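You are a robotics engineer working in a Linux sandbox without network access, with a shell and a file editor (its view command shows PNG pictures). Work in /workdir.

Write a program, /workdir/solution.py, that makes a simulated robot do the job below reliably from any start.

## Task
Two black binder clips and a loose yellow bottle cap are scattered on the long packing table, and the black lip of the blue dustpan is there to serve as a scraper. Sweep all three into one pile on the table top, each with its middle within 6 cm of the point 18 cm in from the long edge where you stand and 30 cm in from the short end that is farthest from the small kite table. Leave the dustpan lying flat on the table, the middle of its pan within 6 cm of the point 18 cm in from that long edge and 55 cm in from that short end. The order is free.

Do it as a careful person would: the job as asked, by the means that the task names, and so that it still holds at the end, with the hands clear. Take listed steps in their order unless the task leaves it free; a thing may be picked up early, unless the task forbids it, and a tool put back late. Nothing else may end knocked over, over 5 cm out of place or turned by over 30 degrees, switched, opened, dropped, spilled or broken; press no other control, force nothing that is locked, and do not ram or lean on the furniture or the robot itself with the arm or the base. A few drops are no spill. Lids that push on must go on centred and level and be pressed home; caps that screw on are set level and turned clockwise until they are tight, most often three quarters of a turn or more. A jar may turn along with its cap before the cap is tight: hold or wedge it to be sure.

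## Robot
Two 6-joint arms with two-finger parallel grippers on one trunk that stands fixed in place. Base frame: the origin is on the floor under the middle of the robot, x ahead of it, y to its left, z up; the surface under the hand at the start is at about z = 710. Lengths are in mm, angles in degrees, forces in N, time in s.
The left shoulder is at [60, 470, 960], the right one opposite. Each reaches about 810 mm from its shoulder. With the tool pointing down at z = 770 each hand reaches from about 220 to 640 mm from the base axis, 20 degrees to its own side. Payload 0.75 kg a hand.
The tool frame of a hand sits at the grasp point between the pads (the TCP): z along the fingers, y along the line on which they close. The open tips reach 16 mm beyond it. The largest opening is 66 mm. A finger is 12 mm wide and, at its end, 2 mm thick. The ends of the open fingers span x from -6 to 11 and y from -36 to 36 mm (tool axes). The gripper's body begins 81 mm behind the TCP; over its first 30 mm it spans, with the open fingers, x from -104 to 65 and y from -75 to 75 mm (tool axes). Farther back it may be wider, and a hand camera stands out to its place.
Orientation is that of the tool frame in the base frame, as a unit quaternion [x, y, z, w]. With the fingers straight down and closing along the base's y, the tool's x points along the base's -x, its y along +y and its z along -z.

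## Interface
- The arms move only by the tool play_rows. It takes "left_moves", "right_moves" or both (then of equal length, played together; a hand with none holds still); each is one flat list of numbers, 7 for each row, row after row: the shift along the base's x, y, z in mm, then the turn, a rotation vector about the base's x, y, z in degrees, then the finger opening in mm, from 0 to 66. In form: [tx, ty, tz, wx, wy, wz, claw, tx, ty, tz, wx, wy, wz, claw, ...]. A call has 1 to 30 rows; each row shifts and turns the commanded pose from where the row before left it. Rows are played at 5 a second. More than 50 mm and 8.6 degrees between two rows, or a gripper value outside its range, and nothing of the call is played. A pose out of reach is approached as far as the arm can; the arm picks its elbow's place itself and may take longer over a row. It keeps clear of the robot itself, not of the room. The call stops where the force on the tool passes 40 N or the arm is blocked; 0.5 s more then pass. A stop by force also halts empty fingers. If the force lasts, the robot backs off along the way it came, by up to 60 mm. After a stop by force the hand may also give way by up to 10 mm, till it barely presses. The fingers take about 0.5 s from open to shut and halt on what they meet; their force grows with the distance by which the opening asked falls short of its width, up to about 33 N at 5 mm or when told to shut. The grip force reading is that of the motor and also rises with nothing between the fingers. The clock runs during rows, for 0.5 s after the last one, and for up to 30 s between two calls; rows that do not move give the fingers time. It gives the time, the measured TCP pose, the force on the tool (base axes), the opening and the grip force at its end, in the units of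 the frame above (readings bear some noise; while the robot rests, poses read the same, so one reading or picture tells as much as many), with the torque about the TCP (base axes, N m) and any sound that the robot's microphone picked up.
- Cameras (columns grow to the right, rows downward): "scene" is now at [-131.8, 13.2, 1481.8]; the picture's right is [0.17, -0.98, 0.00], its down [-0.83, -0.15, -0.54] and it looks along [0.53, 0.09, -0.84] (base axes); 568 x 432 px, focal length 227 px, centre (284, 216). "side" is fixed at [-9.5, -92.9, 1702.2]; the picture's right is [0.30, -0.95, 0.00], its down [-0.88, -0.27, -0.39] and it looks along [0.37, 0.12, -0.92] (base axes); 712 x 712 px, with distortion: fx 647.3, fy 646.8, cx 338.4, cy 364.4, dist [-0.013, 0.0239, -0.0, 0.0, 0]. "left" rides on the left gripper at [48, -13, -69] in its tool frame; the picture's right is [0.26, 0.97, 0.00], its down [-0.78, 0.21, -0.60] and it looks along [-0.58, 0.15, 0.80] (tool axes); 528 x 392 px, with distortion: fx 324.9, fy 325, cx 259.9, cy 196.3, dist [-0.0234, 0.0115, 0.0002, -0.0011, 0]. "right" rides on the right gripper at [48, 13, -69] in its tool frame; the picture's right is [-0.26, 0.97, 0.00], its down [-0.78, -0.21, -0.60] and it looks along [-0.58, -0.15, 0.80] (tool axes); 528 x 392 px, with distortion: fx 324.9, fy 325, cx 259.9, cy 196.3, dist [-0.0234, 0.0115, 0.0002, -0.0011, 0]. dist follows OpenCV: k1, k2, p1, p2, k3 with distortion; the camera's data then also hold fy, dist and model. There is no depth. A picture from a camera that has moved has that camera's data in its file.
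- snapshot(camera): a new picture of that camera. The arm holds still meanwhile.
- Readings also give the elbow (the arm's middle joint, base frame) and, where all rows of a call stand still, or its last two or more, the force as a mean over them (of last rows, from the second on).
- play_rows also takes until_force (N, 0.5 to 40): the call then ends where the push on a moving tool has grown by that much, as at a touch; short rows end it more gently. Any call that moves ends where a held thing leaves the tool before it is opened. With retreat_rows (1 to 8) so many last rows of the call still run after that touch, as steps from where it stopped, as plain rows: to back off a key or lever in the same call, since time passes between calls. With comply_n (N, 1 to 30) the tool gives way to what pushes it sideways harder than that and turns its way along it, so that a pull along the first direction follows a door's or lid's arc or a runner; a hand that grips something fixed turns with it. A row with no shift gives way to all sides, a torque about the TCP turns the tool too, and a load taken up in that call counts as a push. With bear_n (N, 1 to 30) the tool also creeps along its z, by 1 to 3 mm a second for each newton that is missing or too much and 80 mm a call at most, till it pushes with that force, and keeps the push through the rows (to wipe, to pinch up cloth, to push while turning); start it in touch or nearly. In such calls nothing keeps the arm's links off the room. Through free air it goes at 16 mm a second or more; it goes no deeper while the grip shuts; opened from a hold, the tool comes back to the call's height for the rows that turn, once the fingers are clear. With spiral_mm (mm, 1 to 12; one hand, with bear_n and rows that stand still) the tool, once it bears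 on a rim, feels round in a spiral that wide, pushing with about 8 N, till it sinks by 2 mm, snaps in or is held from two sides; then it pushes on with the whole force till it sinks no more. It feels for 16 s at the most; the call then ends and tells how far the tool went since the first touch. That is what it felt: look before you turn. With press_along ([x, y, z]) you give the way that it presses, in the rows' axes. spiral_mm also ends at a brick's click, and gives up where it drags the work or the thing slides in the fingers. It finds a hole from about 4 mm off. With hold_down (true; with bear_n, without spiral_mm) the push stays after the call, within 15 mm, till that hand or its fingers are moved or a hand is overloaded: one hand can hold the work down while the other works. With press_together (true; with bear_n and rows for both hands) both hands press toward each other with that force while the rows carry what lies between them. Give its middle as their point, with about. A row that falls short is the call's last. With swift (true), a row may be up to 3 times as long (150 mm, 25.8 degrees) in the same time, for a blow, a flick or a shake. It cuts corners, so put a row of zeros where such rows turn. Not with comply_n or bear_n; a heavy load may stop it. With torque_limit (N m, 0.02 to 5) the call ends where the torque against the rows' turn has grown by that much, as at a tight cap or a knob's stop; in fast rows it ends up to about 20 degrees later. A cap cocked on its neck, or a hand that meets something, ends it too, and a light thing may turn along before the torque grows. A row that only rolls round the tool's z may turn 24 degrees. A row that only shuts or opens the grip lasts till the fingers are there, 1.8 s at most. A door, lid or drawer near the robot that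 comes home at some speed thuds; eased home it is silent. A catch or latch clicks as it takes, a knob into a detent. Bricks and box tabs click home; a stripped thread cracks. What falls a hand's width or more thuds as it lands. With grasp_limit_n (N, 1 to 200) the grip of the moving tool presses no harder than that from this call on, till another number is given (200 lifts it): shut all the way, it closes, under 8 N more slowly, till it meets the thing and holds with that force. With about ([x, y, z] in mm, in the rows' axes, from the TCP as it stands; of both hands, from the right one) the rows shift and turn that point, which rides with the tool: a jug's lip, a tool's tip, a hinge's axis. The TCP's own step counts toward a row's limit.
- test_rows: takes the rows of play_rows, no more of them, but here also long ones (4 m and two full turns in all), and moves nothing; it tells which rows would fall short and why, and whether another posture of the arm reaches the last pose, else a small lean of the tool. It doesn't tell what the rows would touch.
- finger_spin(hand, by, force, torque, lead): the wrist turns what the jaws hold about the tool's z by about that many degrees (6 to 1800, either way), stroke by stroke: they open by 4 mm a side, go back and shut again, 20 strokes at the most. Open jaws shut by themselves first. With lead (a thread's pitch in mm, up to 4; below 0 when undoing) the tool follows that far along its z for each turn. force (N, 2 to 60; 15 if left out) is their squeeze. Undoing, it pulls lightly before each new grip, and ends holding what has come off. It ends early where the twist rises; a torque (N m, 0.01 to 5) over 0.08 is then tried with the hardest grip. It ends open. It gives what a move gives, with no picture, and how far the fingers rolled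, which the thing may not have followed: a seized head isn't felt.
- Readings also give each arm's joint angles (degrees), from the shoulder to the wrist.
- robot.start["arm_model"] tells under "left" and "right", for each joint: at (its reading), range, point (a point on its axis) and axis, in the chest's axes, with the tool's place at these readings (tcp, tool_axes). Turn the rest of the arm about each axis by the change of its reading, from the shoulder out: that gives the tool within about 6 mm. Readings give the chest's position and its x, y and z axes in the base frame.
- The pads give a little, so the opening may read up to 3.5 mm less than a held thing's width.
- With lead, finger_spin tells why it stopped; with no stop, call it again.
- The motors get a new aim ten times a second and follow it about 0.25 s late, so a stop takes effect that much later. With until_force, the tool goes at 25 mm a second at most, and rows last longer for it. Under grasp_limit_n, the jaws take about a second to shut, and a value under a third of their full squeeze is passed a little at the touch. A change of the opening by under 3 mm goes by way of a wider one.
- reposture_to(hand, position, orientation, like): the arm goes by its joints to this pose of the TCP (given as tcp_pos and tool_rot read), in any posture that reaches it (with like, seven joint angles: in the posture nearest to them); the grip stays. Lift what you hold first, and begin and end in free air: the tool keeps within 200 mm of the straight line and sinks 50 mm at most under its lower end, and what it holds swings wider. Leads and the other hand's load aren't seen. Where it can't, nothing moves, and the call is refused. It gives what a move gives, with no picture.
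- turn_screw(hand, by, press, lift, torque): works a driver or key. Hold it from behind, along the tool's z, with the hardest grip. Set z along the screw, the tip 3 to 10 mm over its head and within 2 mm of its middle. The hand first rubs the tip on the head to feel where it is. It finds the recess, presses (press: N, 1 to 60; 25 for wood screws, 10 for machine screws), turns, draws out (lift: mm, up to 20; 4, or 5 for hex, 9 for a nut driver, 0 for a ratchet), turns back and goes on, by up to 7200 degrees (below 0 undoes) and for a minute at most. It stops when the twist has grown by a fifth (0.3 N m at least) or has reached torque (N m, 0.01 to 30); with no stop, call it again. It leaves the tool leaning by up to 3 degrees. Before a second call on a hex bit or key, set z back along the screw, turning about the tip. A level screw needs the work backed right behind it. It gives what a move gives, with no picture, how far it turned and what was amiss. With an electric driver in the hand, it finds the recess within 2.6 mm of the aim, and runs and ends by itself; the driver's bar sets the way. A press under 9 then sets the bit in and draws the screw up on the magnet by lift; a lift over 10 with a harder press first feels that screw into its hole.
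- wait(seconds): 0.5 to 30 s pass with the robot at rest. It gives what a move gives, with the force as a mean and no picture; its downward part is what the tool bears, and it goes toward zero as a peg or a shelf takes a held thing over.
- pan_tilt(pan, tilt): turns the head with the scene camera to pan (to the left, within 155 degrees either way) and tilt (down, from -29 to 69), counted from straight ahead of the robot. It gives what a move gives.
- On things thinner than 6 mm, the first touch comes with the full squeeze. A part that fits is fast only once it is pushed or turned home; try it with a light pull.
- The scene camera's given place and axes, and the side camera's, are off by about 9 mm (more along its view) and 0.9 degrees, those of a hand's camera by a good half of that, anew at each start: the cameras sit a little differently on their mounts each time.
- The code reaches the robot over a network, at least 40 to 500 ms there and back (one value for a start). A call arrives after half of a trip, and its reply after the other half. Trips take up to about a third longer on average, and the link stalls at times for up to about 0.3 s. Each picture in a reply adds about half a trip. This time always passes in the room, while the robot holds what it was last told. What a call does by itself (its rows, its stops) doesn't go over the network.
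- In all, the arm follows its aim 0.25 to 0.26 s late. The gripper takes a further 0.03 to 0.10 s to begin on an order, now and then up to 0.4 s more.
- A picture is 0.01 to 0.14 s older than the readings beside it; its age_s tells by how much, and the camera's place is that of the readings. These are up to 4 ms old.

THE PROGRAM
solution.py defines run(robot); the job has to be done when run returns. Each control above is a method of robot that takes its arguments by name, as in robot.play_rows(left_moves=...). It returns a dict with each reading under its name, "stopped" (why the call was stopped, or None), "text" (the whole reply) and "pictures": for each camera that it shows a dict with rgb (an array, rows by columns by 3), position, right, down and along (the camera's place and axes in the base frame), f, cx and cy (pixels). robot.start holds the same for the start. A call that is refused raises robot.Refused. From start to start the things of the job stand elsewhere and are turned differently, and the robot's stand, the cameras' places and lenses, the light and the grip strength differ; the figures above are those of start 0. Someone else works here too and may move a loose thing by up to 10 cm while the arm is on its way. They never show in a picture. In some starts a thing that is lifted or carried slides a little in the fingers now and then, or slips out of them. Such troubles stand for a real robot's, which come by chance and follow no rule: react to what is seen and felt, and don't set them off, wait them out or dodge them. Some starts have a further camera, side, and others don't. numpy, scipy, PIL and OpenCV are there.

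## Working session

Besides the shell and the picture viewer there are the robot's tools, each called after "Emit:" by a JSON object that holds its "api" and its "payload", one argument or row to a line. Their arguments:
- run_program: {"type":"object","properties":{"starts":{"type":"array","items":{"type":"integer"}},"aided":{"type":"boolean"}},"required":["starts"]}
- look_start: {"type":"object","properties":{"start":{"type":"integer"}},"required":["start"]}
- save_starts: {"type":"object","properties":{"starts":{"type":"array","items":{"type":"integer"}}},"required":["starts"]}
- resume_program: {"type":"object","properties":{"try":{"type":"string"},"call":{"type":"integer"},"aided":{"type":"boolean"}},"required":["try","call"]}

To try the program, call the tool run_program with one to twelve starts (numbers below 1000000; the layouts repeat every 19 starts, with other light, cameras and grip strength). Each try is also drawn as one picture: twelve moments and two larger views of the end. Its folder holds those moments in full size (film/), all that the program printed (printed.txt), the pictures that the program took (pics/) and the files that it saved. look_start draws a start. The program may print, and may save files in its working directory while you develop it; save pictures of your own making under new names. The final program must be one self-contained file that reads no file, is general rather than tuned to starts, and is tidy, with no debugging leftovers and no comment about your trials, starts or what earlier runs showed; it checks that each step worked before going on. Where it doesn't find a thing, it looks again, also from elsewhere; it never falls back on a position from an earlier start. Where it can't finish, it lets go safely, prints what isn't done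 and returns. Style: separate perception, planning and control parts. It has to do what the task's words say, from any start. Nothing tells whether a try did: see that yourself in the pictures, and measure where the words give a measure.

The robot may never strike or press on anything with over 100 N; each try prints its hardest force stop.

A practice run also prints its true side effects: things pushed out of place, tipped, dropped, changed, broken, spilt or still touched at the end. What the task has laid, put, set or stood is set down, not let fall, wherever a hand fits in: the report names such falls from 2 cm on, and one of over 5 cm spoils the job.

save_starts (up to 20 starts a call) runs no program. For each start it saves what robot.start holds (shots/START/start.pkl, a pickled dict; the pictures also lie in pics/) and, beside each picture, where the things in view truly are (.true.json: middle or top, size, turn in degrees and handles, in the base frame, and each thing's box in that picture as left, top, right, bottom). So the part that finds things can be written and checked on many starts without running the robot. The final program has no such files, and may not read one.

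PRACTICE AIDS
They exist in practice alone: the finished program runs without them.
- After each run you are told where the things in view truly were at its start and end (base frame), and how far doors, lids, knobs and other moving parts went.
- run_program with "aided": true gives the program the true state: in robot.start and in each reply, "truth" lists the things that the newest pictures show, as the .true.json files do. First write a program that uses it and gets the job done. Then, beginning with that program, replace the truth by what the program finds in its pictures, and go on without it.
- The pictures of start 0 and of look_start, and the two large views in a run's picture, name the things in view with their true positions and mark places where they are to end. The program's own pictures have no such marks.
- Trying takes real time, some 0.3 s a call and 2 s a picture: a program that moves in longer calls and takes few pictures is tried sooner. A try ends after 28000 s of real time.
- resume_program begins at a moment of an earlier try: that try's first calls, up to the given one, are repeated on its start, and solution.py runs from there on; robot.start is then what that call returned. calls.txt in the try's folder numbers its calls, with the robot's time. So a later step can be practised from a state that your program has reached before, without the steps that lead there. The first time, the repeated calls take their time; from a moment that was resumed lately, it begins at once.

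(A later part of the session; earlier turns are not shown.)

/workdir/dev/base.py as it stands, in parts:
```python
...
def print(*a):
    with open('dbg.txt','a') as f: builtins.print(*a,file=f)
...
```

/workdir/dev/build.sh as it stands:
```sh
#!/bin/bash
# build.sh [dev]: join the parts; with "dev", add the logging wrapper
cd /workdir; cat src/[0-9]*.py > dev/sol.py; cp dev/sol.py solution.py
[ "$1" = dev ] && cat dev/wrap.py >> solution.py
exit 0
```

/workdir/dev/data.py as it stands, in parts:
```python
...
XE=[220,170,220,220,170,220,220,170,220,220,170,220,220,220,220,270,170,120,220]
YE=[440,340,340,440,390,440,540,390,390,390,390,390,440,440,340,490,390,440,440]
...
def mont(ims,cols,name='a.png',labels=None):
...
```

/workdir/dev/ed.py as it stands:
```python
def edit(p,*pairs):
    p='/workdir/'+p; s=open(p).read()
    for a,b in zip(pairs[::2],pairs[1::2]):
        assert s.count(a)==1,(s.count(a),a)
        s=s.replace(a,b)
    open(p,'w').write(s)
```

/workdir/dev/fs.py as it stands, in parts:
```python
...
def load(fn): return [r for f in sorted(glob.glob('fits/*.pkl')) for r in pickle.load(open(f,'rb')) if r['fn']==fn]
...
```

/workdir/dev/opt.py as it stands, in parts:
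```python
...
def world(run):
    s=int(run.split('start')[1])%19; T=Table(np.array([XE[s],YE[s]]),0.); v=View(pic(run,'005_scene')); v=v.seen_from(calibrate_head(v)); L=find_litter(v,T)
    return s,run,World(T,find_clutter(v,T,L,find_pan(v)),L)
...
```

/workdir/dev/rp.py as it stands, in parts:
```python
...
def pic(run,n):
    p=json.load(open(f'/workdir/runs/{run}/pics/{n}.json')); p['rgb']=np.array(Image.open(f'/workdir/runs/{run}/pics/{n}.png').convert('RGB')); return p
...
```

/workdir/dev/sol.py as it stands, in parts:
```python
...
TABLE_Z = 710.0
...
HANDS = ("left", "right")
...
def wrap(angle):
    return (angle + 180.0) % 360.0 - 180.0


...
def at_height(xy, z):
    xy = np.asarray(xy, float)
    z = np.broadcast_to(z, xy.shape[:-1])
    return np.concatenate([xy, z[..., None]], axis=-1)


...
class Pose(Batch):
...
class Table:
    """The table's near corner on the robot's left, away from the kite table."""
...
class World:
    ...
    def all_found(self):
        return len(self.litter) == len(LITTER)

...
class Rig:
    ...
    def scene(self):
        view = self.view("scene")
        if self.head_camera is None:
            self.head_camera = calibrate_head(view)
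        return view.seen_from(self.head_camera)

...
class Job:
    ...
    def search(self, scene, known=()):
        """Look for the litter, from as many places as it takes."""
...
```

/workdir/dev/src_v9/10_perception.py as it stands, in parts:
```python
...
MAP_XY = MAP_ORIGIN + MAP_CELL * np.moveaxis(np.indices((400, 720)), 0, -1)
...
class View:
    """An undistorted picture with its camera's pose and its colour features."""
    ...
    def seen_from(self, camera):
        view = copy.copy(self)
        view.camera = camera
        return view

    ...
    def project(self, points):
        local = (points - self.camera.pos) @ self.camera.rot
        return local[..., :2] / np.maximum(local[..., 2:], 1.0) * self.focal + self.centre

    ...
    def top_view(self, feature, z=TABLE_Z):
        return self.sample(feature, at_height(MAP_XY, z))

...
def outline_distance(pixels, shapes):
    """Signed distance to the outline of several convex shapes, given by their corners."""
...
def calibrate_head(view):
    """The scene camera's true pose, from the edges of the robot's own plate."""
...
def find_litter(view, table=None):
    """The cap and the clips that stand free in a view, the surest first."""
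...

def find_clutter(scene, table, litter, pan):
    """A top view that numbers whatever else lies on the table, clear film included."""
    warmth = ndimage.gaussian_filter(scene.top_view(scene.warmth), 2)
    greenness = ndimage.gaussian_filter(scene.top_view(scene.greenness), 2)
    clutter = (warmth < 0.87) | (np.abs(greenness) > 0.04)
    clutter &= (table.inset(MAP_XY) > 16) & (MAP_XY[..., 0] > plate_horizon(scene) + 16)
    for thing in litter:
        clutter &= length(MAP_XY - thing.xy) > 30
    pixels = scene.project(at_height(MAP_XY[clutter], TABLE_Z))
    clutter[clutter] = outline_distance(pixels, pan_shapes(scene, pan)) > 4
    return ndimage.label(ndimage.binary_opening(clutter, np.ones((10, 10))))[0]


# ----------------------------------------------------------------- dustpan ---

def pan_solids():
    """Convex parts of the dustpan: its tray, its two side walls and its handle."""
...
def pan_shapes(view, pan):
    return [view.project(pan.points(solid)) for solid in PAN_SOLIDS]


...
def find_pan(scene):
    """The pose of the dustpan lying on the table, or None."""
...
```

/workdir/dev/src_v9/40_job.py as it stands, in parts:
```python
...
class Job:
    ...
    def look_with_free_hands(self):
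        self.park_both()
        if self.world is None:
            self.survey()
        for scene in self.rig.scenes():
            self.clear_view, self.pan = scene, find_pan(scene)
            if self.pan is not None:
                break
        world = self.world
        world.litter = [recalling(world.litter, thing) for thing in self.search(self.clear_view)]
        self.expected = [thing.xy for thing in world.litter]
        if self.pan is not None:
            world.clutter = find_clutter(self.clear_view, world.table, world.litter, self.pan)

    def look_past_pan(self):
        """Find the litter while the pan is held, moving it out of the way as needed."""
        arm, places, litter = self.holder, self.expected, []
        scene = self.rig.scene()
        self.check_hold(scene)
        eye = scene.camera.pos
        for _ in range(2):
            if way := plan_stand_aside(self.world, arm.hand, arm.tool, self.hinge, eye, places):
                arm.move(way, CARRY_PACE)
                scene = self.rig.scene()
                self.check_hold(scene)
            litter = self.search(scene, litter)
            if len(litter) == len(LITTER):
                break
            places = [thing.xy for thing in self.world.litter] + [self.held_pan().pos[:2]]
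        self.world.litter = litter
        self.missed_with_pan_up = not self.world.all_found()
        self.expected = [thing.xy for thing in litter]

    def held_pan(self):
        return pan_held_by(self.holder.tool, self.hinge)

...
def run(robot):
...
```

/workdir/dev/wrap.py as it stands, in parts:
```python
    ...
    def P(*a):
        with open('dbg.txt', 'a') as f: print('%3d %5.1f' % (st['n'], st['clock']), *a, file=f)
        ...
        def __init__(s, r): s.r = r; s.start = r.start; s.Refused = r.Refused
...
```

```bash
cd /workdir && cat dev/wrap.py; sed -n 36,62p runs/034_start760016/calls.txt | cut -c1-200; python3 - <<'E'
import pickle
for s in (760016,950004,855007):
    L=pickle.load(open(f'/workdir/runs/034_start{s}/log.pkl','rb'))
    print(s,type(L),len(L), L[0].keys() if isinstance(L[0],dict) else [type(x) for x in L[0]])
E
```

```text
# ---- development logger ----
import pickle, time, traceback
def _dev():
    global run
    np.set_printoptions(suppress=True, linewidth=200)
    st = dict(T={}, clock=0, n=0, job=None, log=[], depth=0)
    def P(*a):
        with open('dbg.txt', 'a') as f: print('%3d %5.1f' % (st['n'], st['clock']), *a, file=f)
    def I(v): return '(' + ','.join('%d' % round(x) for x in np.ravel(v)) + ')'
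    def F(v): return '(' + ','.join('%.1f' % x for x in np.ravel(v)) + ')'
    def truepan():
        t = st['T'].get('dustpan')
        if not t: return None
        t = t[0]; c = np.array(t['centre']); hd = np.array(t['handles'][0])
        B = np.array([[a, b, d] for a in (-171.5, 171.5) for b in (-122.5, 122.5) for d in (-32, 32)])
        Rm = lambda v: turn('z', v[0]) @ turn('y', v[1]) @ turn('x', v[2])
        def f(v):
            R = Rm(v); z = (B @ R.T)[:, 2]
            return np.r_[R @ [-118.5, 0, 17] + c - hd, (np.degrees(np.arccos(np.clip(R[2, 2], -1, 1))) - t['tilt']) * 1.4, np.ptp(z) - np.diff(t['foot_top_z']), wrap(v[0] - t['yaw']) * 1.4]
        v = min([least_squares(f, [t['yaw'], t['tilt'], s], max_nfev=15) for s in (-3, 3)], key=lambda r: r.cost).x
        return Pose(c + Rm(v) @ [171.5, 0, -32], Rm(v))
    def objs(): return ' '.join(n[0] + I(t['centre'][:2]) + ('^%d' % t['tilt'] if t.get('tilt', 0) > 8 else '') + ('z%d' % t['centre'][2] if abs(t['centre'][2] - 718) > 4 else '') for n in ('lid', 'binder clip') for t in st['T'].get(n, []))
    class Proxy:
        def __init__(s, r): s.r = r; s.start = r.start; s.Refused = r.Refused
        def __getattr__(s, name):
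            def call(**kw):
                l = getattr(s.r, name)(**kw); st['n'] += 1; st['clock'] = l.get('clock', st['clock'])
                if l.get('truth'):
                    T = {}
                    for t in l['truth']: T.setdefault(t['name'], []).append(t)
                    st['T'].update(T)
                j = st['job']
                st['log'].append((name, kw, l, None if j is None or j.holder is None else (j.holder.hand, j.hinge, j.held_pan().pos, j.held_pan().rot)))
                if name == 'play_rows':
                    h = list(kw)[0].split('_')[0]; pan = truepan(); a = j.rig.arms[h]; j.rig.readings = l
                    if j.holder is a or l['stopped']:
                        out = ['   ', h[0], len(kw[h + '_moves']) // 7, 'tcp' + I(l[h + '_tcp_pos']), 'op%.0f' % l[h + '_opening'], 'F%d' % length(l[h + '_force'])]
                        if pan is not None:
                            rel = pan.rot.T @ a.tool.rot @ TOOL_DOWN
                            out += ['lip' + I(pan.pos[:2]), 'z' + I(pan.points(np.array([[0, 122, 0], [0, -122, 0]]))[:, 2] - 710), 'y%d p%d' % (pan.yaw, -np.degrees(np.arcsin(pan.rot[2, 0]))), 'rel' + I(to_rotvec(rel)), 'g' + I((a.reading().pos - pan.pos) @ pan.rot)]
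                            o = objs()
                            if o != st.get('o'): out.append(o); st['o'] = o
                        P(*out, *(['STOP', l['stopped']] if l['stopped'] else []))
                    for w in ('reach', 'short', 'thud', 'clear of', 'sound'):
                        if w in l['text']: P('    TEXT', l['text'][max(0, l['text'].index(w) - 80):l['text'].index(w) + 120].replace('\n', ' | ')); break
                return l
            return call
    def hook(owner, name, before=None, after=None):
        f = owner[name] if isinstance(owner, dict) else getattr(owner, name)
        def g(*a, **k):
            if before: P(before(*a, **k))
            r = f(*a, **k)
            if after: P(after(r, *a, **k))
            return r
        owner.__setitem__(name, g) if isinstance(owner, dict) else setattr(owner, name, g)
    G = globals()
    import builtins
    def pr(*a, **k):
        builtins.print(*a, **k)
        if not k: P('PRINT', *a)
    G['print'] = pr
    hook(Job, 'sweep', lambda j, s: 'SWEEP %s %s %s->%s yaw %d pitch %d skew %d bank %d score %d exp %s' % (j.holder.hand, 'drag' if s.drawn else 'push', I(s.start), I(s.lip_at(s.travel)), wrap(s.front + 180 * s.drawn), s.pitch, round(s.front - s.course), s.bank, s.score, ' '.join(I(s.meeting(t)[0]) for t in j.world.litter)))
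    hook(Job, 'lay_down', lambda j, r, *a, **k: 'LAY %s lip %s yaw %d lean %d slide %s' % (j.holder.hand, I(r.lip), r.yaw, r.lean, I(r.slide)))
    hook(Job, 'pick_up', lambda j, a, r: 'PICK %s lean %d slide %d pan lip %s yaw %.1f' % (a.hand, r.lean, r.slide, I(j.pan.pos[:2]), j.pan.yaw) + (' true %s %.1f' % (I(truepan().pos[:2]), truepan().yaw) if truepan() else ''))
    hook(Job, 'pull_out', lambda j, a, g, e: 'PULL %s %s->%s rel %s pan lip %s yaw %.1f' % (a.hand, I(g.pos), I(e.pos), I(to_rotvec(j.pan.rot.T @ g.rot @ TOOL_DOWN)), I(j.pan.pos[:2]), j.pan.yaw))
    hook(Job, 'survey', after=lambda r, j: 'TABLE pile %s yaw %.2f' % (F(j.world.pile), j.world.table.yaw))
    hook(Job, 'search', after=lambda r, j, *a, **k: 'SEEN ' + ' '.join('%s%s:%d/%d' % (t.kind, I(t.xy), length(t.xy - j.world.pile), j.world.limit(t)) for t in r))
    hook(G, 'held_pan_error', after=lambda r, *a: '  hold ' + ('None' if r is None else '%s %s hinge %.1f' % (F(r[0]), F(r[1]), st['job'].hinge + r[2])))
    hook(G, 'tool_over_pan', after=lambda r, v, t, p: '  over ' + ('None' if r is None else '%s %s' % (F(r.pos - t.pos), F(to_rotvec(r.rot @ t.rot.T)))))
    init = Job.__init__
    def init2(j, r): init(j, r); st['job'] = j
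    Job.__init__ = init2
    run0 = run
    def run(robot):
        try: run0(Proxy(robot))
        except Exception: P(traceback.format_exc()); raise
        finally:
            j = st['job']
            P('END', objs(), *(['pan middle', I(j.pan.point(PAN_MIDDLE)[:2] - j.world.pan_goal)] if j and j.pan and j.world else []))
            pickle.dump([('start', {}, robot.start, None)] + st['log'], open('log.pkl', 'wb'))
_dev()
36 80.9 s play_rows
37 82.9 s play_rows
38 83.6 s play_rows
39 87.0 s play_rows
40 87.1 s snapshot
41 95.1 s play_rows
42 95.2 s snapshot
43 95.3 s snapshot
44 97.5 s play_rows
45 98.7 s play_rows
46 98.8 s snapshot
47 100.4 s play_rows
48 101.6 s play_rows
49 103.9 s play_rows
50 105.9 s play_rows
51 106.7 s play_rows
52 110.1 s play_rows
53 110.2 s snapshot
54 117.7 s play_rows
55 117.8 s snapshot
56 117.9 s snapshot
57 120.4 s play_rows
58 121.4 s play_rows
59 121.5 s snapshot
60 123.1 s play_rows
61 124.3 s play_rows
62 127.0 s play_rows
760016 <class 'list'> 121 [<class 'str'>, <class 'dict'>, <class 'dict'>, <class 'NoneType'>]
950004 <class 'list'> 91 [<class 'str'>, <class 'dict'>, <class 'dict'>, <class 'NoneType'>]
855007 <class 'list'> 102 [<class 'str'>, <class 'dict'>, <class 'dict'>, <class 'NoneType'>]
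```

```bash
cd /workdir && python3 - <<'E'
import pickle,glob,re
L=pickle.load(open(f'/workdir/runs/034_start760016/log.pkl','rb'))
for i in (33,34,36,37,49,116,117,118):
    n,kw,l,h=L[i]; print(i,n,[x for x in l['text'].split('\n') if not re.match(r'(left|right)_|chest|head',x)], l['left_opening'], l['left_grasp_force'],[ (t['centre'],t.get('tilt'),t.get('foot_top_z')) for t in l.get('truth',[]) if t['name']=='dustpan'])
E
grep -l "left the" runs/*/printed.txt | wc -l; grep -c "left the" runs/*/printed.txt | grep -v ':0'
```

```text
33 play_rows ['clock: 76.9', "left joints allow a turn about the tool's z of: [130.0, -220.0]"] 21.5 32.8 [([355.0, -106.0, 758.0], 5, [710.0, 805.0])]
34 play_rows ['clock: 79.7', "left joints allow a turn about the tool's z of: [130.0, -210.0]"] 23.6 0.0 [([362.0, -76.0, 752.0], 3, [710.0, 794.0])]
36 play_rows ['clock: 80.9', "left joints allow a turn about the tool's z of: [130.0, -210.0]", 'stopped in row 2 (left hand): the held thing left the tool; the commanded pose is now the measured one'] 0.3 23.7 [([363.0, -74.0, 750.0], 4, [710.0, 791.0])]
37 play_rows ['clock: 82.9', "left joints allow a turn about the tool's z of: [130.0, -210.0]"] 66.2 0.0 [([363.0, -74.0, 750.0], 4, [710.0, 791.0])]
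49 play_rows ['clock: 103.9', "left joints allow a turn about the tool's z of: [130.0, -210.0]", 'stopped in row 9 (left hand): the held thing left the tool; the commanded pose is now the measured one'] 0.0 25.9 [([367.0, -75.0, 750.0], 4, [710.0, 789.0])]
116 play_rows ['clock: 225.6', "left joints allow a turn about the tool's z of: [160.0, -190.0]"] 21.3 32.7 [([352.0, -115.0, 743.0], 1, [708.0, 778.0])]
117 play_rows ['clock: 227.8', "left hand out of reach, approached as far as the arm can: row 1 (row 1: the arm can't take that pose from this posture; short by 0.0 mm and 3.0 degrees)", "left joints allow a turn about the tool's z of: [160.0, -190.0]"] 65.4 0.1 [([352.0, -116.0, 742.0], 0, [710.0, 774.0])]
118 play_rows ['clock: 229.2', "left joints allow a turn about the tool's z of: [150.0, -190.0]"] 65.4 0.0 [([352.0, -116.0, 742.0], 0, [710.0, 774.0])]
25
runs/005_start5/printed.txt:1
runs/012_start7/printed.txt:1
runs/013_start10/printed.txt:3
runs/014_start16/printed.txt:1
runs/014_start17/printed.txt:1
runs/015_start107/printed.txt:1
runs/015_start112/printed.txt:1
runs/015_start5/printed.txt:1
runs/016_start1911/printed.txt:1
runs/017_start1902/printed.txt:1
runs/017_start6/printed.txt:1
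runs/019_start3806/printed.txt:1
runs/019_start5716/printed.txt:1
runs/021_start7600/printed.txt:3
runs/022_start7610/printed.txt:1
runs/023_start9504/printed.txt:1
runs/026_start380010/printed.txt:8
runs/027_start380008/printed.txt:1
runs/027_start380015/printed.txt:1
runs/030_start950001/printed.txt:2
runs/031_start950017/printed.txt:1
runs/032_start475042/printed.txt:1
runs/034_start760016/printed.txt:2
runs/034_start855007/printed.txt:2
runs/034_start950004/printed.txt:1
```

```bash
cd /workdir && printf 'def run(robot):\n    print(robot.start["clock"], robot.start["left_opening"])\n' > solution.py
```

```text
(no output)
```

Emit:
{"api": "resume_program", "payload": {
  "try": "034_start760016",
  "call": 39
}}

```text
start 760016: the program ran to its end; ended at 87 s after 0 calls; force stops 0; side effects: dustpan was dropped, not set down; picture: runs/035_start760016/film.png
truly, at the start (base frame, mm): binder clip middle [252.0, 314.0, 718.0], turned 153.0 degrees; packing table front top [300.0, -360.0, 710.0], turned -90.0 degrees; binder clip middle [494.0, 98.0, 718.0], turned 104.0 degrees; lid middle [270.0, -20.0, 717.0], turned -90.0 degrees; dustpan middle [309.0, -394.0, 742.0], turned 90.0 degrees
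truly, at the end (base frame, mm): binder clip middle [252.0, 314.0, 718.0], turned 153.0 degrees; packing table front top [300.0, -360.0, 710.0], turned -90.0 degrees; binder clip middle [494.0, 98.0, 718.0], turned 104.0 degrees; lid middle [270.0, -20.0, 717.0], turned -90.0 degrees; dustpan middle [363.0, -74.0, 750.0], turned -88.0 degrees
87.0 65.9
```

Emit:
{"api": "resume_program", "payload": {
  "try": "034_start760016",
  "call": 52
}}

```text
start 760016: the program ran to its end; ended at 110 s after 0 calls; force stops 0; side effects: dustpan was dropped, not set down; picture: runs/036_start760016/film.png
truly, at the start (base frame, mm): binder clip middle [252.0, 314.0, 718.0], turned 153.0 degrees; packing table front top [300.0, -360.0, 710.0], turned -90.0 degrees; binder clip middle [494.0, 98.0, 718.0], turned 104.0 degrees; lid middle [270.0, -20.0, 717.0], turned -90.0 degrees; dustpan middle [309.0, -394.0, 742.0], turned 90.0 degrees
truly, at the end (base frame, mm): binder clip middle [252.0, 314.0, 718.0], turned 153.0 degrees; packing table front top [300.0, -360.0, 710.0], turned -90.0 degrees; binder clip middle [494.0, 98.0, 718.0], turned 104.0 degrees; lid middle [269.0, -18.0, 717.0], turned -96.0 degrees; dustpan middle [360.0, -78.0, 742.0], turned -89.0 degrees
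109.9 66.0
```

Emit:
{"api": "resume_program", "payload": {
  "try": "034_start855007",
  "call": 18
}}

```text
start 855007: the program ran to its end; ended at 42 s after 0 calls; force stops 0; side effects: dustpan was dropped, not set down; picture: runs/037_start855007/film.png
truly, at the start (base frame, mm): binder clip middle [422.0, 299.0, 718.0], turned 134.0 degrees; packing table front top [300.0, -360.0, 710.0], turned -90.0 degrees; binder clip middle [447.0, 51.0, 718.0], turned -39.0 degrees; lid middle [270.0, -20.0, 717.0], turned -90.0 degrees; dustpan middle [313.0, -286.0, 742.0], turned -93.0 degrees
truly, at the end (base frame, mm): binder clip middle [422.0, 299.0, 718.0], turned 134.0 degrees; packing table front top [300.0, -360.0, 710.0], turned -90.0 degrees; binder clip middle [447.0, 51.0, 718.0], turned -39.0 degrees; lid middle [270.0, -20.0, 717.0], turned -90.0 degrees; dustpan middle [345.0, -266.0, 742.0], turned -91.0 degrees
42.0 66.0
```

Emit:
{"api": "resume_program", "payload": {
  "try": "034_start760016",
  "call": 111
}}

```text
start 760016: the program ran to its end; ended at 208 s after 0 calls; force stops 0; side effects: dustpan was dropped, not set down; picture: runs/038_start760016/film.png
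truly, at the start (base frame, mm): binder clip middle [252.0, 314.0, 718.0], turned 153.0 degrees; packing table front top [300.0, -360.0, 710.0], turned -90.0 degrees; binder clip middle [494.0, 98.0, 718.0], turned 104.0 degrees; lid middle [270.0, -20.0, 717.0], turned -90.0 degrees; dustpan middle [309.0, -394.0, 742.0], turned 90.0 degrees
truly, at the end (base frame, mm): binder clip middle [252.0, 314.0, 718.0], turned 153.0 degrees; packing table front top [300.0, -360.0, 710.0], turned -90.0 degrees; binder clip middle [494.0, 98.0, 718.0], turned 104.0 degrees; lid middle [269.0, -18.0, 717.0], turned -96.0 degrees; dustpan middle [360.0, -78.0, 742.0], turned -89.0 degrees
207.6 0.1
```

Emit:
{"api": "resume_program", "payload": {
  "try": "034_start855007",
  "call": 30
}}

```text
start 855007: the program ran to its end; ended at 68 s after 0 calls; force stops 0; side effects: dustpan was dropped, not set down; picture: runs/039_start855007/film.png
truly, at the start (base frame, mm): binder clip middle [422.0, 299.0, 718.0], turned 134.0 degrees; packing table front top [300.0, -360.0, 710.0], turned -90.0 degrees; binder clip middle [447.0, 51.0, 718.0], turned -39.0 degrees; lid middle [270.0, -20.0, 717.0], turned -90.0 degrees; dustpan middle [313.0, -286.0, 742.0], turned -93.0 degrees
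truly, at the end (base frame, mm): binder clip middle [422.0, 299.0, 718.0], turned 134.0 degrees; packing table front top [300.0, -360.0, 710.0], turned -90.0 degrees; binder clip middle [447.0, 51.0, 718.0], turned -39.0 degrees; lid middle [270.0, -20.0, 717.0], turned -90.0 degrees; dustpan middle [346.0, -270.0, 742.0], turned -91.0 degrees
68.3 66.0
```

```bash
cd /workdir && python3 - <<'E'
import sys; sys.path.insert(0,'dev')
from ed import edit
edit('dev/wrap.py','''        def __init__(s, r): s.r = r; s.start = r.start; s.Refused = r.Refused
''','''        def __init__(s, r):
            s.r = r; s.start = dict(r.start); s.Refused = r.Refused; s.start['pictures'] = dict(s.start.get('pictures') or {})
            for h in HANDS:
                if h not in s.start['pictures']: s.start['pictures'].update(r.snapshot(camera=h)['pictures'])
''')
E
dev/build.sh dev
```

```text
(no output)
```

Emit:
{"api": "resume_program", "payload": {
  "try": "034_start760016",
  "call": 52,
  "aided": true
}}

```text
start 760016: the program ran to its end; ended at 317 s after 119 calls; force stops 0; side effects: none; picture: runs/040_start760016/film.png
truly, at the start (base frame, mm): binder clip middle [252.0, 314.0, 718.0], turned 153.0 degrees; packing table front top [300.0, -360.0, 710.0], turned -90.0 degrees; binder clip middle [494.0, 98.0, 718.0], turned 104.0 degrees; lid middle [270.0, -20.0, 717.0], turned -90.0 degrees; dustpan middle [309.0, -394.0, 742.0], turned 90.0 degrees
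truly, at the end (base frame, mm): binder clip middle [336.0, 103.0, 718.0], turned -168.0 degrees; packing table front top [300.0, -360.0, 710.0], turned -90.0 degrees; binder clip middle [372.0, 94.0, 718.0], turned 102.0 degrees; lid middle [316.0, 87.0, 717.0], turned -103.0 degrees; dustpan middle [411.0, -163.0, 742.0], turned -179.0 degrees
The clips and the cap are in the pile, and the dustpan lies at its place.
```

Emit:
{"api": "resume_program", "payload": {
  "try": "034_start855007",
  "call": 18,
  "aided": true
}}

```text
start 855007: the program ran to its end; ended at 184 s after 77 calls; force stops 0; side effects: none; picture: runs/041_start855007/film.png
truly, at the start (base frame, mm): binder clip middle [422.0, 299.0, 718.0], turned 134.0 degrees; packing table front top [300.0, -360.0, 710.0], turned -90.0 degrees; binder clip middle [447.0, 51.0, 718.0], turned -39.0 degrees; lid middle [270.0, -20.0, 717.0], turned -90.0 degrees; dustpan middle [313.0, -286.0, 742.0], turned -93.0 degrees
truly, at the end (base frame, mm): binder clip middle [347.0, 108.0, 718.0], turned 155.0 degrees; packing table front top [300.0, -360.0, 710.0], turned -90.0 degrees; binder clip middle [375.0, 91.0, 718.0], turned -50.0 degrees; lid middle [337.0, 67.0, 717.0], turned -80.0 degrees; dustpan middle [350.0, -114.0, 742.0], turned -77.0 degrees
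The clips and the cap are in the pile, and the dustpan lies at its place.
```

```bash
cd /workdir && python3 - <<'E'
import glob,re
R=[]
for f in sorted(glob.glob('runs/0[1-4]*/dbg.txt')):
    L=open(f).read().split('\n')
    idx=[i for i,l in enumerate(L) if ' PICK ' in l]
    if not idx: continue
    rows=[(int(l.split()[0]),[int(x) for x in m.groups()]) for l in L[idx[-1]:] if (m:=re.search(r'op(\d+) .* z\((-?\d+),(-?\d+)\).*rel\(-?\d+,(-?\d+),-?\d+\) g\((-?\d+),-?\d+,(-?\d+)\)',l))]
    rows=[r for r in rows if 10<r[1][0]<40]
    if len(rows)<5: continue
    gz=[r[1][5] for r in rows]; jump=max(b-a for a,b in zip(gz,gz[1:]))
    slips=sum('left the' in l and 'PRINT' in l for l in L)
    R.append((gz[-1],jump,min(r[1][3] for r in rows),rows[-1][1][1:3],slips,f[5:-8]))
for r in sorted(R,reverse=True)[:22]: print(r)
print(len(R)); print([r for r in R if r[4]])
E
```

```text
(63, 21, -55, [0, 0], 0, '034_start475004')
(55, 3, -50, [-1, -1], 0, '017_start7')
(52, 10, -42, [-1, 0], 0, '012_start7')
(52, 9, -46, [2, 2], 0, '014_start18')
(52, 5, -66, [0, 0], 0, '034_start475016')
(52, 4, -43, [0, 0], 0, '034_start380007')
(52, 4, -48, [0, 0], 0, '015_start17')
(52, 4, -50, [-1, -1], 0, '011_start0')
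(51, 9, -45, [0, 3], 1, '017_start1902')
(51, 6, -46, [0, 0], 0, '014_start7')
(51, 6, -46, [0, 0], 0, '013_start4')
(51, 6, -49, [4, 4], 2, '034_start760016')
(50, 9, -42, [3, 0], 0, '033_start475033')
(50, 9, -47, [0, 0], 0, '012_start17')
(50, 6, -42, [0, 0], 0, '013_start6')
(50, 5, -46, [2, 2], 0, '015_start16')
(50, 4, -46, [0, 0], 0, '017_start17')
(50, 3, -45, [0, 0], 0, '017_start4')
(50, 3, -48, [6, 6], 0, '012_start0')
(50, 2, -44, [0, 0], 0, '015_start102')
(49, 7, -42, [0, 0], 0, '041_start855007')
(49, 3, -47, [1, 1], 0, '013_start8')
62
[(46, 3, -63, [1, 1], 3, '013_start10'), (40, 3, -43, [0, 0], 1, '014_start16'), (48, 4, -62, [0, 0], 1, '014_start17'), (46, 2, -46, [0, 0], 1, '015_start107'), (44, 4, -43, [0, 0], 1, '015_start112'), (37, 2, -45, [0, 0], 1, '015_start5'), (51, 9, -45, [0, 3], 1, '017_start1902'), (45, 5, -41, [2, 2], 1, '017_start6'), (51, 6, -49, [4, 4], 2, '034_start760016'), (46, 3, -41, [0, 0], 2, '034_start855007'), (47, 6, -45, [0, 0], 1, '034_start950004')]
```

```bash
cd /workdir/dev && python3 - <<'E'
from ed import edit
edit('src/10_perception.py',
'''def find_clutter(scene, table, litter, pan):
    """A top view that numbers whatever else lies on the table, clear film included."""
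''','''def find_clutter(scene, table, litter, pan, earlier=None):
    """A top view that numbers whatever else lies on the table, clear film included.

    An earlier one, if given, fills in what the pan and the arms now hide.
    """
''',
'''    pixels = scene.project(at_height(MAP_XY[clutter], TABLE_Z))
    clutter[clutter] = outline_distance(pixels, pan_shapes(scene, pan)) > 4
''','''    pixels = scene.project(at_height(MAP_XY[clutter], TABLE_Z))
    hidden = clutter.copy()
    hidden[clutter] = outline_distance(pixels, pan_shapes(scene, pan)) <= 4
    clutter &= ~hidden
    if earlier is not None:
        hidden |= ndimage.maximum_filter(scene.top_view(scene.black | scene.blue) > 0.5, 15)
        clutter[hidden] = earlier[hidden] > 0
''')
edit('src/40_job.py',
'''        self.world.litter = litter
        self.missed_with_pan_up = not self.world.all_found()
''','''        world = self.world
        world.litter = litter
        world.clutter = find_clutter(scene, world.table, litter, self.held_pan(), world.clutter)
        self.missed_with_pan_up = not world.all_found()
''')
E
./build.sh dev; cat > clr.py <<'E'
from rp import *
from data import XE,YE
import pickle,glob,time
from multiprocessing import Pool
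def one(run):
    s=int(run.split('start')[1])%19; T=Table(np.array([XE[s],YE[s]]),0.); L=pickle.load(open(f'../runs/{run}/log.pkl','rb'))
    cam=None; C=None; out=[]; t=0
    for n,kw,l,h in L:
        if n=='pan_tilt': cam=None
        if n!='snapshot' or kw['camera']!='scene': continue
        v=View(l['pictures']['scene']); cam=cam or calibrate_head(v); v=v.seen_from(cam)
        if C is None: C=C0=find_clutter(v,T,find_litter(v,T),find_pan(v))
        elif h and h[2][2]>740:
            lit=find_litter(v,T); t0=time.time(); C=find_clutter(v,T,lit,Pose(h[2],h[3]),C); t=time.time()-t0
            a,b=C0>0,C>0; out.append(((a^b)[:330,200:].sum(),np.dstack([a,b,b])[::-2,::-2].astype(np.uint8)*255))
    return run,t,max(out,key=lambda o:o[0])[1],out[-1][1]
if __name__=='__main__':
    with Pool(2) as P: R=P.map(one,[d[8:] for d in sorted(glob.glob('../runs/03[34]_*'))])
    print([round(r[1],2) for r in R]); mont([np.ascontiguousarray(i) for r in R for i in r[2:]],4,labels=[r[0] for r in R for _ in (0,1)])
E
python3 clr.py
```

```text
[0.25, 0.12, 0.3, 0.16, 0.16, 0.33, 0.18, 0.1, 0.1, 0.28, 0.09, 0.09, 0.08, 0.07]
```

View /workdir/pics/a.png

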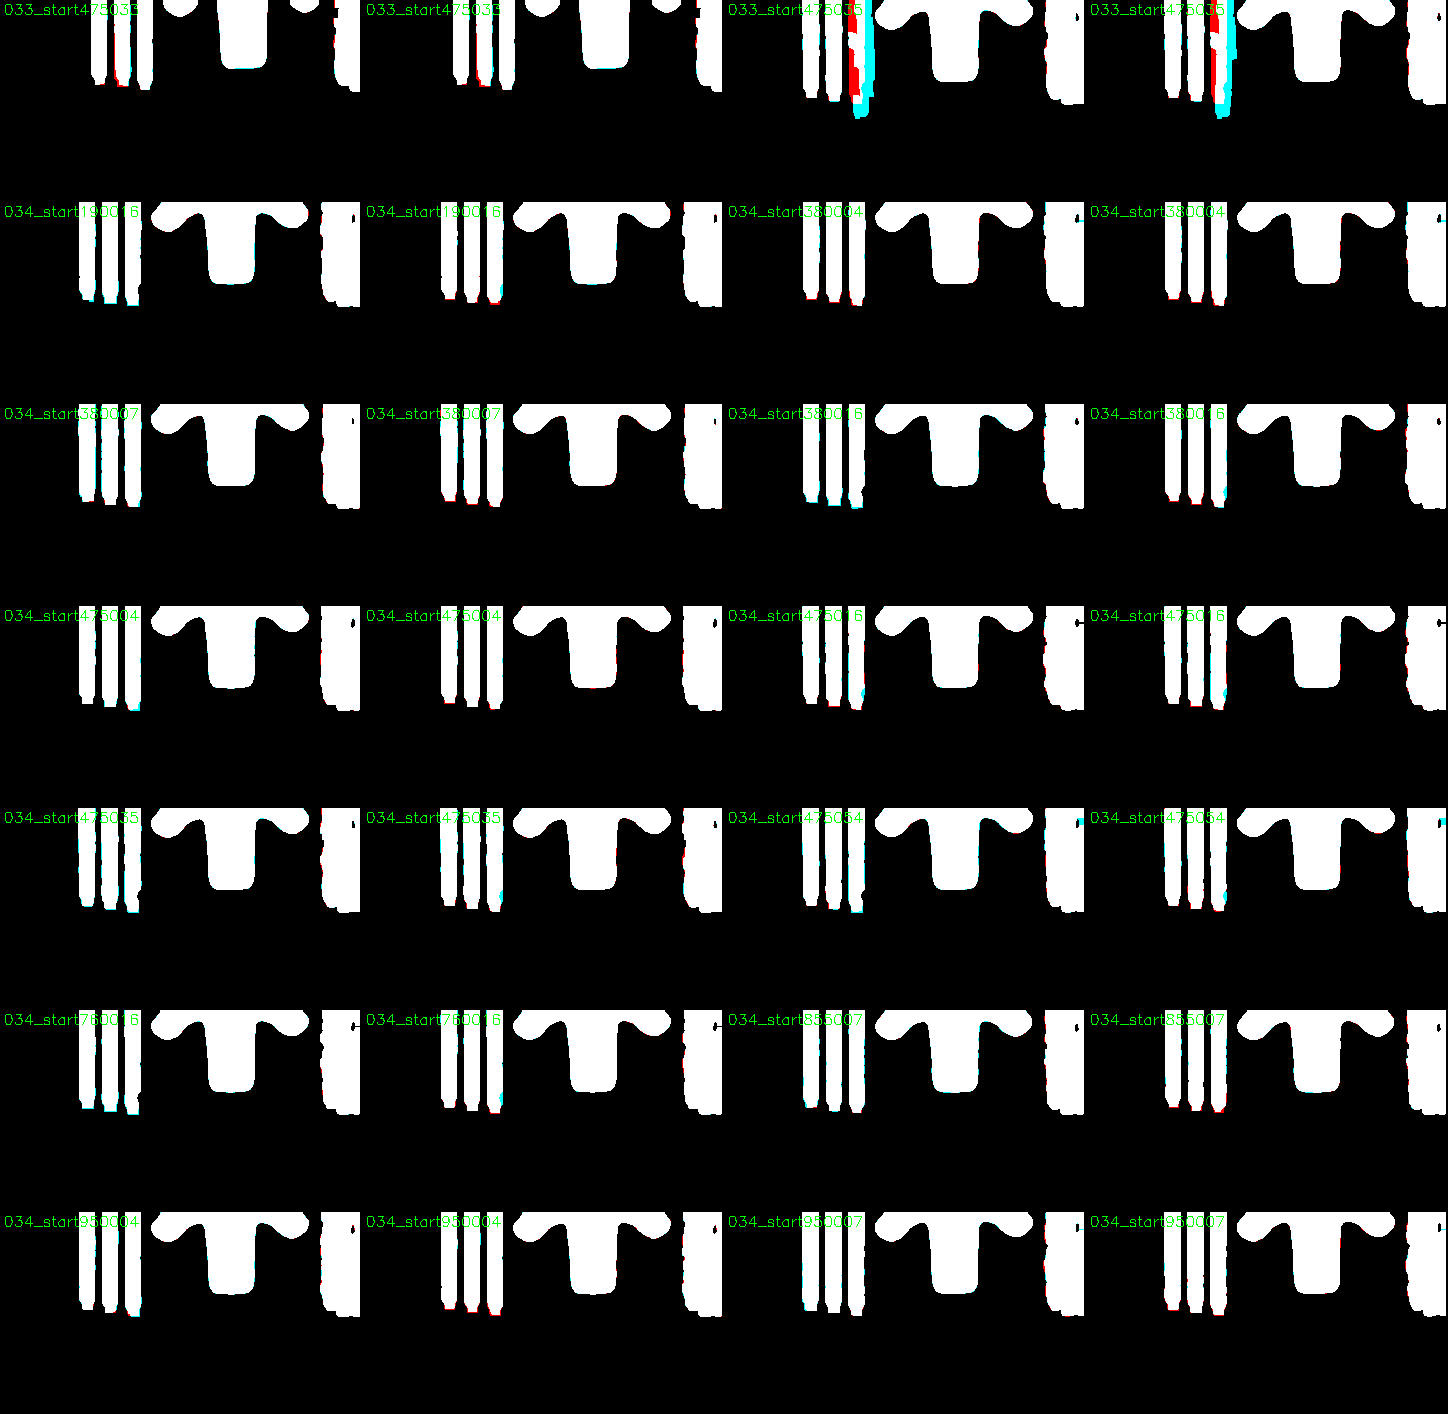

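```bash
cd /workdir && cat runs/032_start475033/printed.txt | cut -c1-300; sed -n 60,112p runs/032_start475033/calls.txt | tr '\n' ';'; echo; ls runs/032_start475033/pics/*.png | xargs -n1 basename | tr '\n' ' '; echo; cat runs/032_start475035/printed.txt | cut -c1-300; head -20 runs/032_start475035/calls.txt | tr '\n' ';'; ls runs/032_start475035/pics/*.png | head -14 | xargs -n1 basename | tr '\n' ' '; cat dev/data.py | head -30
```

```text
Trying again: the left arm stopped: stopped in row 4 (left hand): the force on the tool passed its limit at 40 N (the readings are from after the stop); the commanded pose is now the measured one
Trying again: the left arm stopped: stopped in row 3 (left hand): the force on the tool passed its limit at 40 N (the readings are from after the stop); the commanded pose is now the measured one
Trying again: the left arm stopped: stopped in row 3 (left hand): the force on the tool passed its limit at 40 N (the readings are from after the stop); the commanded pose is now the measured one
Trying again: the left arm stopped: stopped in row 3 (left hand): the force on the tool passed its limit at 40 N (the readings are from after the stop); the commanded pose is now the measured one
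The clips and the cap are in the pile, and the dustpan lies at its place.
60 123.4 s play_rows;61 123.6 s snapshot;62 125.2 s play_rows;63 127.1 s play_rows;64 130.0 s play_rows;65 133.0 s play_rows;66 134.1 s play_rows;67 136.3 s play_rows;68 136.5 s snapshot;69 138.1 s play_rows;70 138.3 s snapshot;71 145.7 s play_rows;72 148.2 s play_rows;73 148.4 s snapshot;74 150.1 s play_rows;75 150.3 s snapshot;76 151.7 s play_rows;77 151.9 s snapshot;78 153.4 s play_rows;79 153.6 s snapshot;80 155.1 s play_rows;81 156.9 s play_rows;82 157.1 s snapshot;83 164.0 s play_rows;84 164.2 s snapshot;85 165.6 s play_rows;86 167.4 s play_rows;87 168.7 s play_rows;88 170.0 s play_rows;89 171.1 s play_rows;90 173.1 s play_rows;91 173.3 s snapshot;92 175.3 s play_rows;93 175.5 s snapshot;94 182.8 s play_rows;95 184.6 s play_rows;96 184.9 s snapshot;97 187.8 s play_rows;98 189.5 s play_rows;99 190.6 s play_rows;100 192.4 s play_rows;101 194.1 s play_rows;102 197.8 s play_rows;103 198.0 s snapshot;
000_left.png 000_right.png 000_scene.png 000_side.png 005_scene.png 006_left.png 007_scene.png 010_scene.png 011_right.png 014_scene.png 019_scene.png 021_scene.png 030_scene.png 032_scene.png 035_scene.png 044_scene.png 046_scene.png 049_scene.png 058_scene.png 061_scene.png 062_left.png 065_scene.png 070_scene.png 072_scene.png 075_scene.png 083_scene.png 085_scene.png 089_scene.png 091_scene.png 093_scene.png 095_scene.png 098_scene.png 100_scene.png 108_scene.png 110_scene.png 113_scene.png 121_scene.png 
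Trying again: the right arm stopped: stopped in row 2 (right hand): the force on the tool passed its limit at 50 N (the readings are from after the stop); the commanded pose is now the measured one
The clips and the cap are in the pile, and the dustpan lies at its place.
1 4.0 s play_rows;2 8.1 s play_rows;3 9.6 s pan_tilt;4 10.0 s snapshot;5 10.8 s snapshot;6 11.5 s snapshot;7 21.8 s play_rows;8 22.1 s snapshot;9 22.8 s snapshot;10 25.5 s play_rows;11 26.9 s play_rows;12 29.6 s play_rows;13 30.0 s snapshot;14 40.8 s play_rows;15 41.2 s snapshot;16 41.8 s snapshot;17 44.6 s play_rows;18 45.9 s play_rows;19 46.3 s snapshot;20 48.4 s play_rows;000_left.png 000_right.png 000_scene.png 000_side.png 005_scene.png 006_left.png 007_scene.png 010_scene.png 011_right.png 016_scene.png 019_scene.png 020_right.png 023_scene.png 028_scene.png import pickle,glob,numpy as np,cv2
XE=[220,170,220,220,170,220,220,170,220,220,170,220,220,220,220,270,170,120,220]
YE=[440,340,340,440,390,440,540,390,390,390,390,390,440,440,340,490,390,440,440]
def survey():
    out={}
    for d in sorted(glob.glob('/workdir/runs/009_*')+glob.glob('/workdir/runs/010_*'),key=lambda d:int(d.split('start')[1])):
        s=int(d.split('start')[1]); L=pickle.load(open(d+'/log.pkl','rb')); D={}; last=None
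        for tag,l in L:
            if tag.startswith('snap_'):
                c=tag.split('_')[1]; D[tag[5:]]=dict(l['pictures'][c],truth=l.get('truth'),reading=last)
            else: last=l
        D['start']=L[0][1]; D['xe']=XE[s%19]; D['ye']=YE[s%19]; out[s]=D
    return out
def mont(ims,cols,name='a.png',labels=None):
    h=max(i.shape[0] for i in ims); w=max(i.shape[1] for i in ims); o=[]
    for k,i in enumerate(ims):
        c=np.zeros((h+2,w+2,3),np.uint8); c[:i.shape[0],:i.shape[1]]=i if i.ndim==3 else i[...,None]
        if labels is not None: cv2.putText(c,str(labels[k]),(3,14),0,.5,(0,255,0),1)
        o.append(c)
    while len(o)%cols: o.append(o[0]*0)
    cv2.imwrite('/workdir/pics/'+name,np.vstack([np.hstack(o[i:i+cols]) for i in range(0,len(o),cols)])[...,::-1])
```

```bash
cd /workdir/dev && python3 - <<'E'
from rp import *
ims=[];lab=[]
for run,N in (('032_start475033',['085','089','091','093','095','098','100','108']),('032_start475035',['005','010','016','019'])):
    for n in N:
        ims.append(cv2.resize(pic(run,n+'_scene')['rgb'][0:250,90:470],None,fx=1.3,fy=1.3,interpolation=cv2.INTER_CUBIC)); lab.append(run[-2:]+' '+n)
mont(ims,4,labels=lab)
E
grep -n "SWEEP" -A12 ../runs/033_start475033/dbg.txt | cut -c1-180 | tail -50
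```

```text
13- 19  37.0     r 3 tcp(457,-127,948) op21 F6 lip(544,-214) z(24,30) y-41 p49 rel(0,-30,1) g(-241,2,42)
14- 20  38.6     r 4 tcp(459,-124,919) op22 F24 lip(550,-210) z(0,0) y-42 p49 rel(0,-27,2) g(-240,3,42)
15- 21  41.3     r 10 tcp(366,-51,916) op21 F25 lip(463,-140) z(0,0) y-41 p47 rel(-1,-23,1) g(-241,3,42) l(320,-70) b(291,272) b(490,-49)
16- 22  44.1     r 10 tcp(271,36,911) op21 F13 lip(374,-59) z(0,0) y-41 p45 rel(-1,-20,1) g(-241,2,41) l(320,-70) b(291,272) b(400,32)
17- 23  45.3     r 2 tcp(281,21,912) op21 F24 lip(382,-75) z(1,2) y-42 p45 rel(-1,-19,1) g(-241,3,41) l(320,-70) b(291,272) b(399,32)
18- 24  48.3     r 11 tcp(287,22,980) op21 F12 lip(422,-102) z(105,104) y-42 p32 rel(-1,-24,2) g(-244,2,43)
19- 25  48.3   hold (3.1,-2.5,0.3) (-0.5,0.4,-1.7) hinge 24.7
20- 26  50.0     r 3 tcp(318,-36,981) op21 F24 lip(420,-138) z(68,76) y-41 p44 rel(1,-25,0) g(-242,2,41)
21- 27  50.0   hold (-3.5,2.8,2.5) (-0.5,0.4,0.2) hinge 24.6
22- 27  50.0 SEEN cap(322,-69):136/46 clip(290,254):241/33 clip(412,23):19/53
23: 27  50.0 SWEEP right push (357,-130)->(420,-19) yaw 60 pitch 47 skew 0 bank 0 score 126 exp (378,29) (290,254) (412,23)
24- 28  56.6     r 17 tcp(297,-238,986) op21 F17 lip(348,-150) z(60,56) y59 p53 rel(0,-30,0) g(-236,4,46)
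25- 29  56.6   hold (5.6,1.5,-3.1) (-0.4,-0.7,0.2) hinge 30.7
26- 30  58.6     r 4 tcp(289,-242,947) op21 F16 lip(354,-129) z(35,32) y60 p46 rel(-1,-30,0) g(-237,4,46)
27- 31  60.4     r 5 tcp(293,-238,916) op21 F14 lip(359,-130) z(0,0) y60 p47 rel(0,-28,0) g(-236,4,46)
28- 32  62.2     r 5 tcp(325,-188,915) op21 F15 lip(391,-82) z(0,0) y60 p47 rel(0,-26,0) g(-236,4,46) l(340,-34) b(291,272) b(399,32)
29- 33  63.9     r 5 tcp(352,-132,915) op21 F19 lip(418,-27) z(0,0) y59 p47 rel(0,-24,0) g(-235,4,46) l(369,19) b(291,272) b(399,32)
30- 34  65.0     r 2 tcp(341,-148,912) op21 F24 lip(408,-36) z(2,1) y60 p45 rel(0,-21,0) g(-235,4,46) l(370,22) b(291,272) b(399,32)
31- 35  67.2     r 7 tcp(343,-150,986) op21 F10 lip(404,-47) z(68,67) y60 p49 rel(0,-27,0) g(-236,4,46)
32- 36  67.2   hold (0.0,-1.3,-0.4) (-0.6,-1.1,-0.5) hinge 27.1
33- 37  68.8     r 2 tcp(318,-200,984) op21 F18 lip(383,-81) z(78,71) y60 p44 rel(-1,-26,-1) g(-236,4,46)
34- 38  68.8   hold (0.8,0.1,-1.3) (0.2,0.3,0.7) hinge 27.3
35- 38  68.8 SEEN cap(374,22):34/46 clip(290,254):241/33 clip(412,24):19/39
--
51: 57 112.6 SWEEP left drag (294,329)->(406,82) yaw 114 pitch 55 skew 0 bank 0 score 159 exp (375,22) (381,52) (412,23)
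52- 58 121.6     l 30 tcp(380,248,971) op22 F17 lip(337,341) z(43,43) y113 p54 rel(0,-42,0) g(-237,-1,44)
53- 59 121.6   hold (-9.4,2.9,-4.8) (-0.4,0.8,-0.2) hinge 40.0
54- 60 123.3     l 2 tcp(371,248,954) op22 F17 lip(332,335) z(24,21) y111 p56 rel(-2,-41,2) g(-237,-2,43)
55- 61 125.2     l 6 tcp(350,245,921) op22 F15 lip(304,349) z(0,0) y113 p51 rel(-1,-33,1) g(-235,-2,43)
56- 62 128.2     l 11 tcp(410,121,919) op22 F18 lip(359,225) z(0,0) y114 p50 rel(0,-30,0) g(-234,-4,45) l(370,22) b(323,186) b(399,32)
57- 63 131.1     l 11 tcp(462,-5,917) op22 F32 lip(410,98) z(0,0) y114 p49 rel(0,-28,0) g(-232,-6,46) l(373,15) b(373,58) b(403,28)
58- 64 132.3     l 2 tcp(452,14,922) op22 F32 lip(400,113) z(-1,0) y114 p50 rel(0,-29,0) g(-235,-6,50)
59- 65 134.2     l 6 tcp(455,16,969) op22 F38 lip(400,124) z(50,50) y114 p47 rel(0,-32,-1) g(-236,-5,50)
60- 66 134.2   hold (3.3,-0.1,-5.8) (0.7,-1.5,0.9) hinge 34.1
61- 67 136.2     l 4 tcp(449,129,976) op22 F27 lip(386,254) z(72,66) y114 p42 rel(-1,-33,0) g(-237,-3,50)
62- 68 136.2   hold (0.9,0.5,-1.1) (-0.0,0.1,-1.0) hinge 33.7
63- 68 136.2 SEEN cap(377,17):35/46 clip(415,22):22/40 clip(361,46):42/35
64: 68 136.2 SWEEP left drag (300,89)->(365,81) yaw 172 pitch 55 skew 0 bank 0 score 80 exp (387,16) (415,22) (378,44)
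65- 69 143.5     l 30 tcp(394,134,978) op22 F8 lip(505,42) z(77,56) y-44 p43 rel(2,-31,1) g(-243,5,45)
66- 70 149.7     l 27 tcp(413,81,981) op22 F23 lip(301,83) z(58,54) y172 p52 rel(-2,-31,0) g(-239,-9,44)
67- 71 149.7   hold (-0.9,-3.5,2.5) (-1.3,0.2,-0.9) hinge 33.6
68- 72 151.2     l 2 tcp(411,87,957) op22 F6 lip(298,92) z(31,31) y173 p51 rel(-1,-31,0) g(-239,-9,44)
69- 73 152.8     l 4 tcp(411,86,924) op22 F23 lip(299,91) z(0,0) y172 p52 rel(0,-27,1) g(-238,-10,43)
70- 74 154.1     l 3 tcp(444,80,925) op22 F22 lip(332,83) z(-1,-1) y172 p52 rel(0,-26,0) g(-239,-11,42)
71- 75 155.6     l 3 tcp(476,79,925) op22 F24 lip(368,82) z(-1,-1) y172 p53 rel(0,-25,0) g(-238,-10,42) l(386,12) b(405,59) b(428,19)
72- 76 156.7     l 2 tcp(458,84,924) op21 F25 lip(346,88) z(-1,0) y172 p52 rel(-1,-24,0) g(-238,-11,43) l(387,12) b(406,59) b(428,19)
73- 77 159.0     l 8 tcp(452,80,972) op21 F11 lip(298,91) z(75,76) y173 p39 rel(0,-25,0) g(-238,-8,45)
74- 78 159.0   hold (-1.9,2.6,3.3) (0.1,-0.0,0.0) hinge 28.0
75- 79 161.2     l 5 tcp(452,212,977) op21 F21 lip(304,224) z(76,76) y172 p41 rel(0,-25,0) g(-237,-6,46)
76- 80 161.2   hold (1.7,-1.8,-1.9) (3.3,-0.4,2.8) hinge 25.9
```

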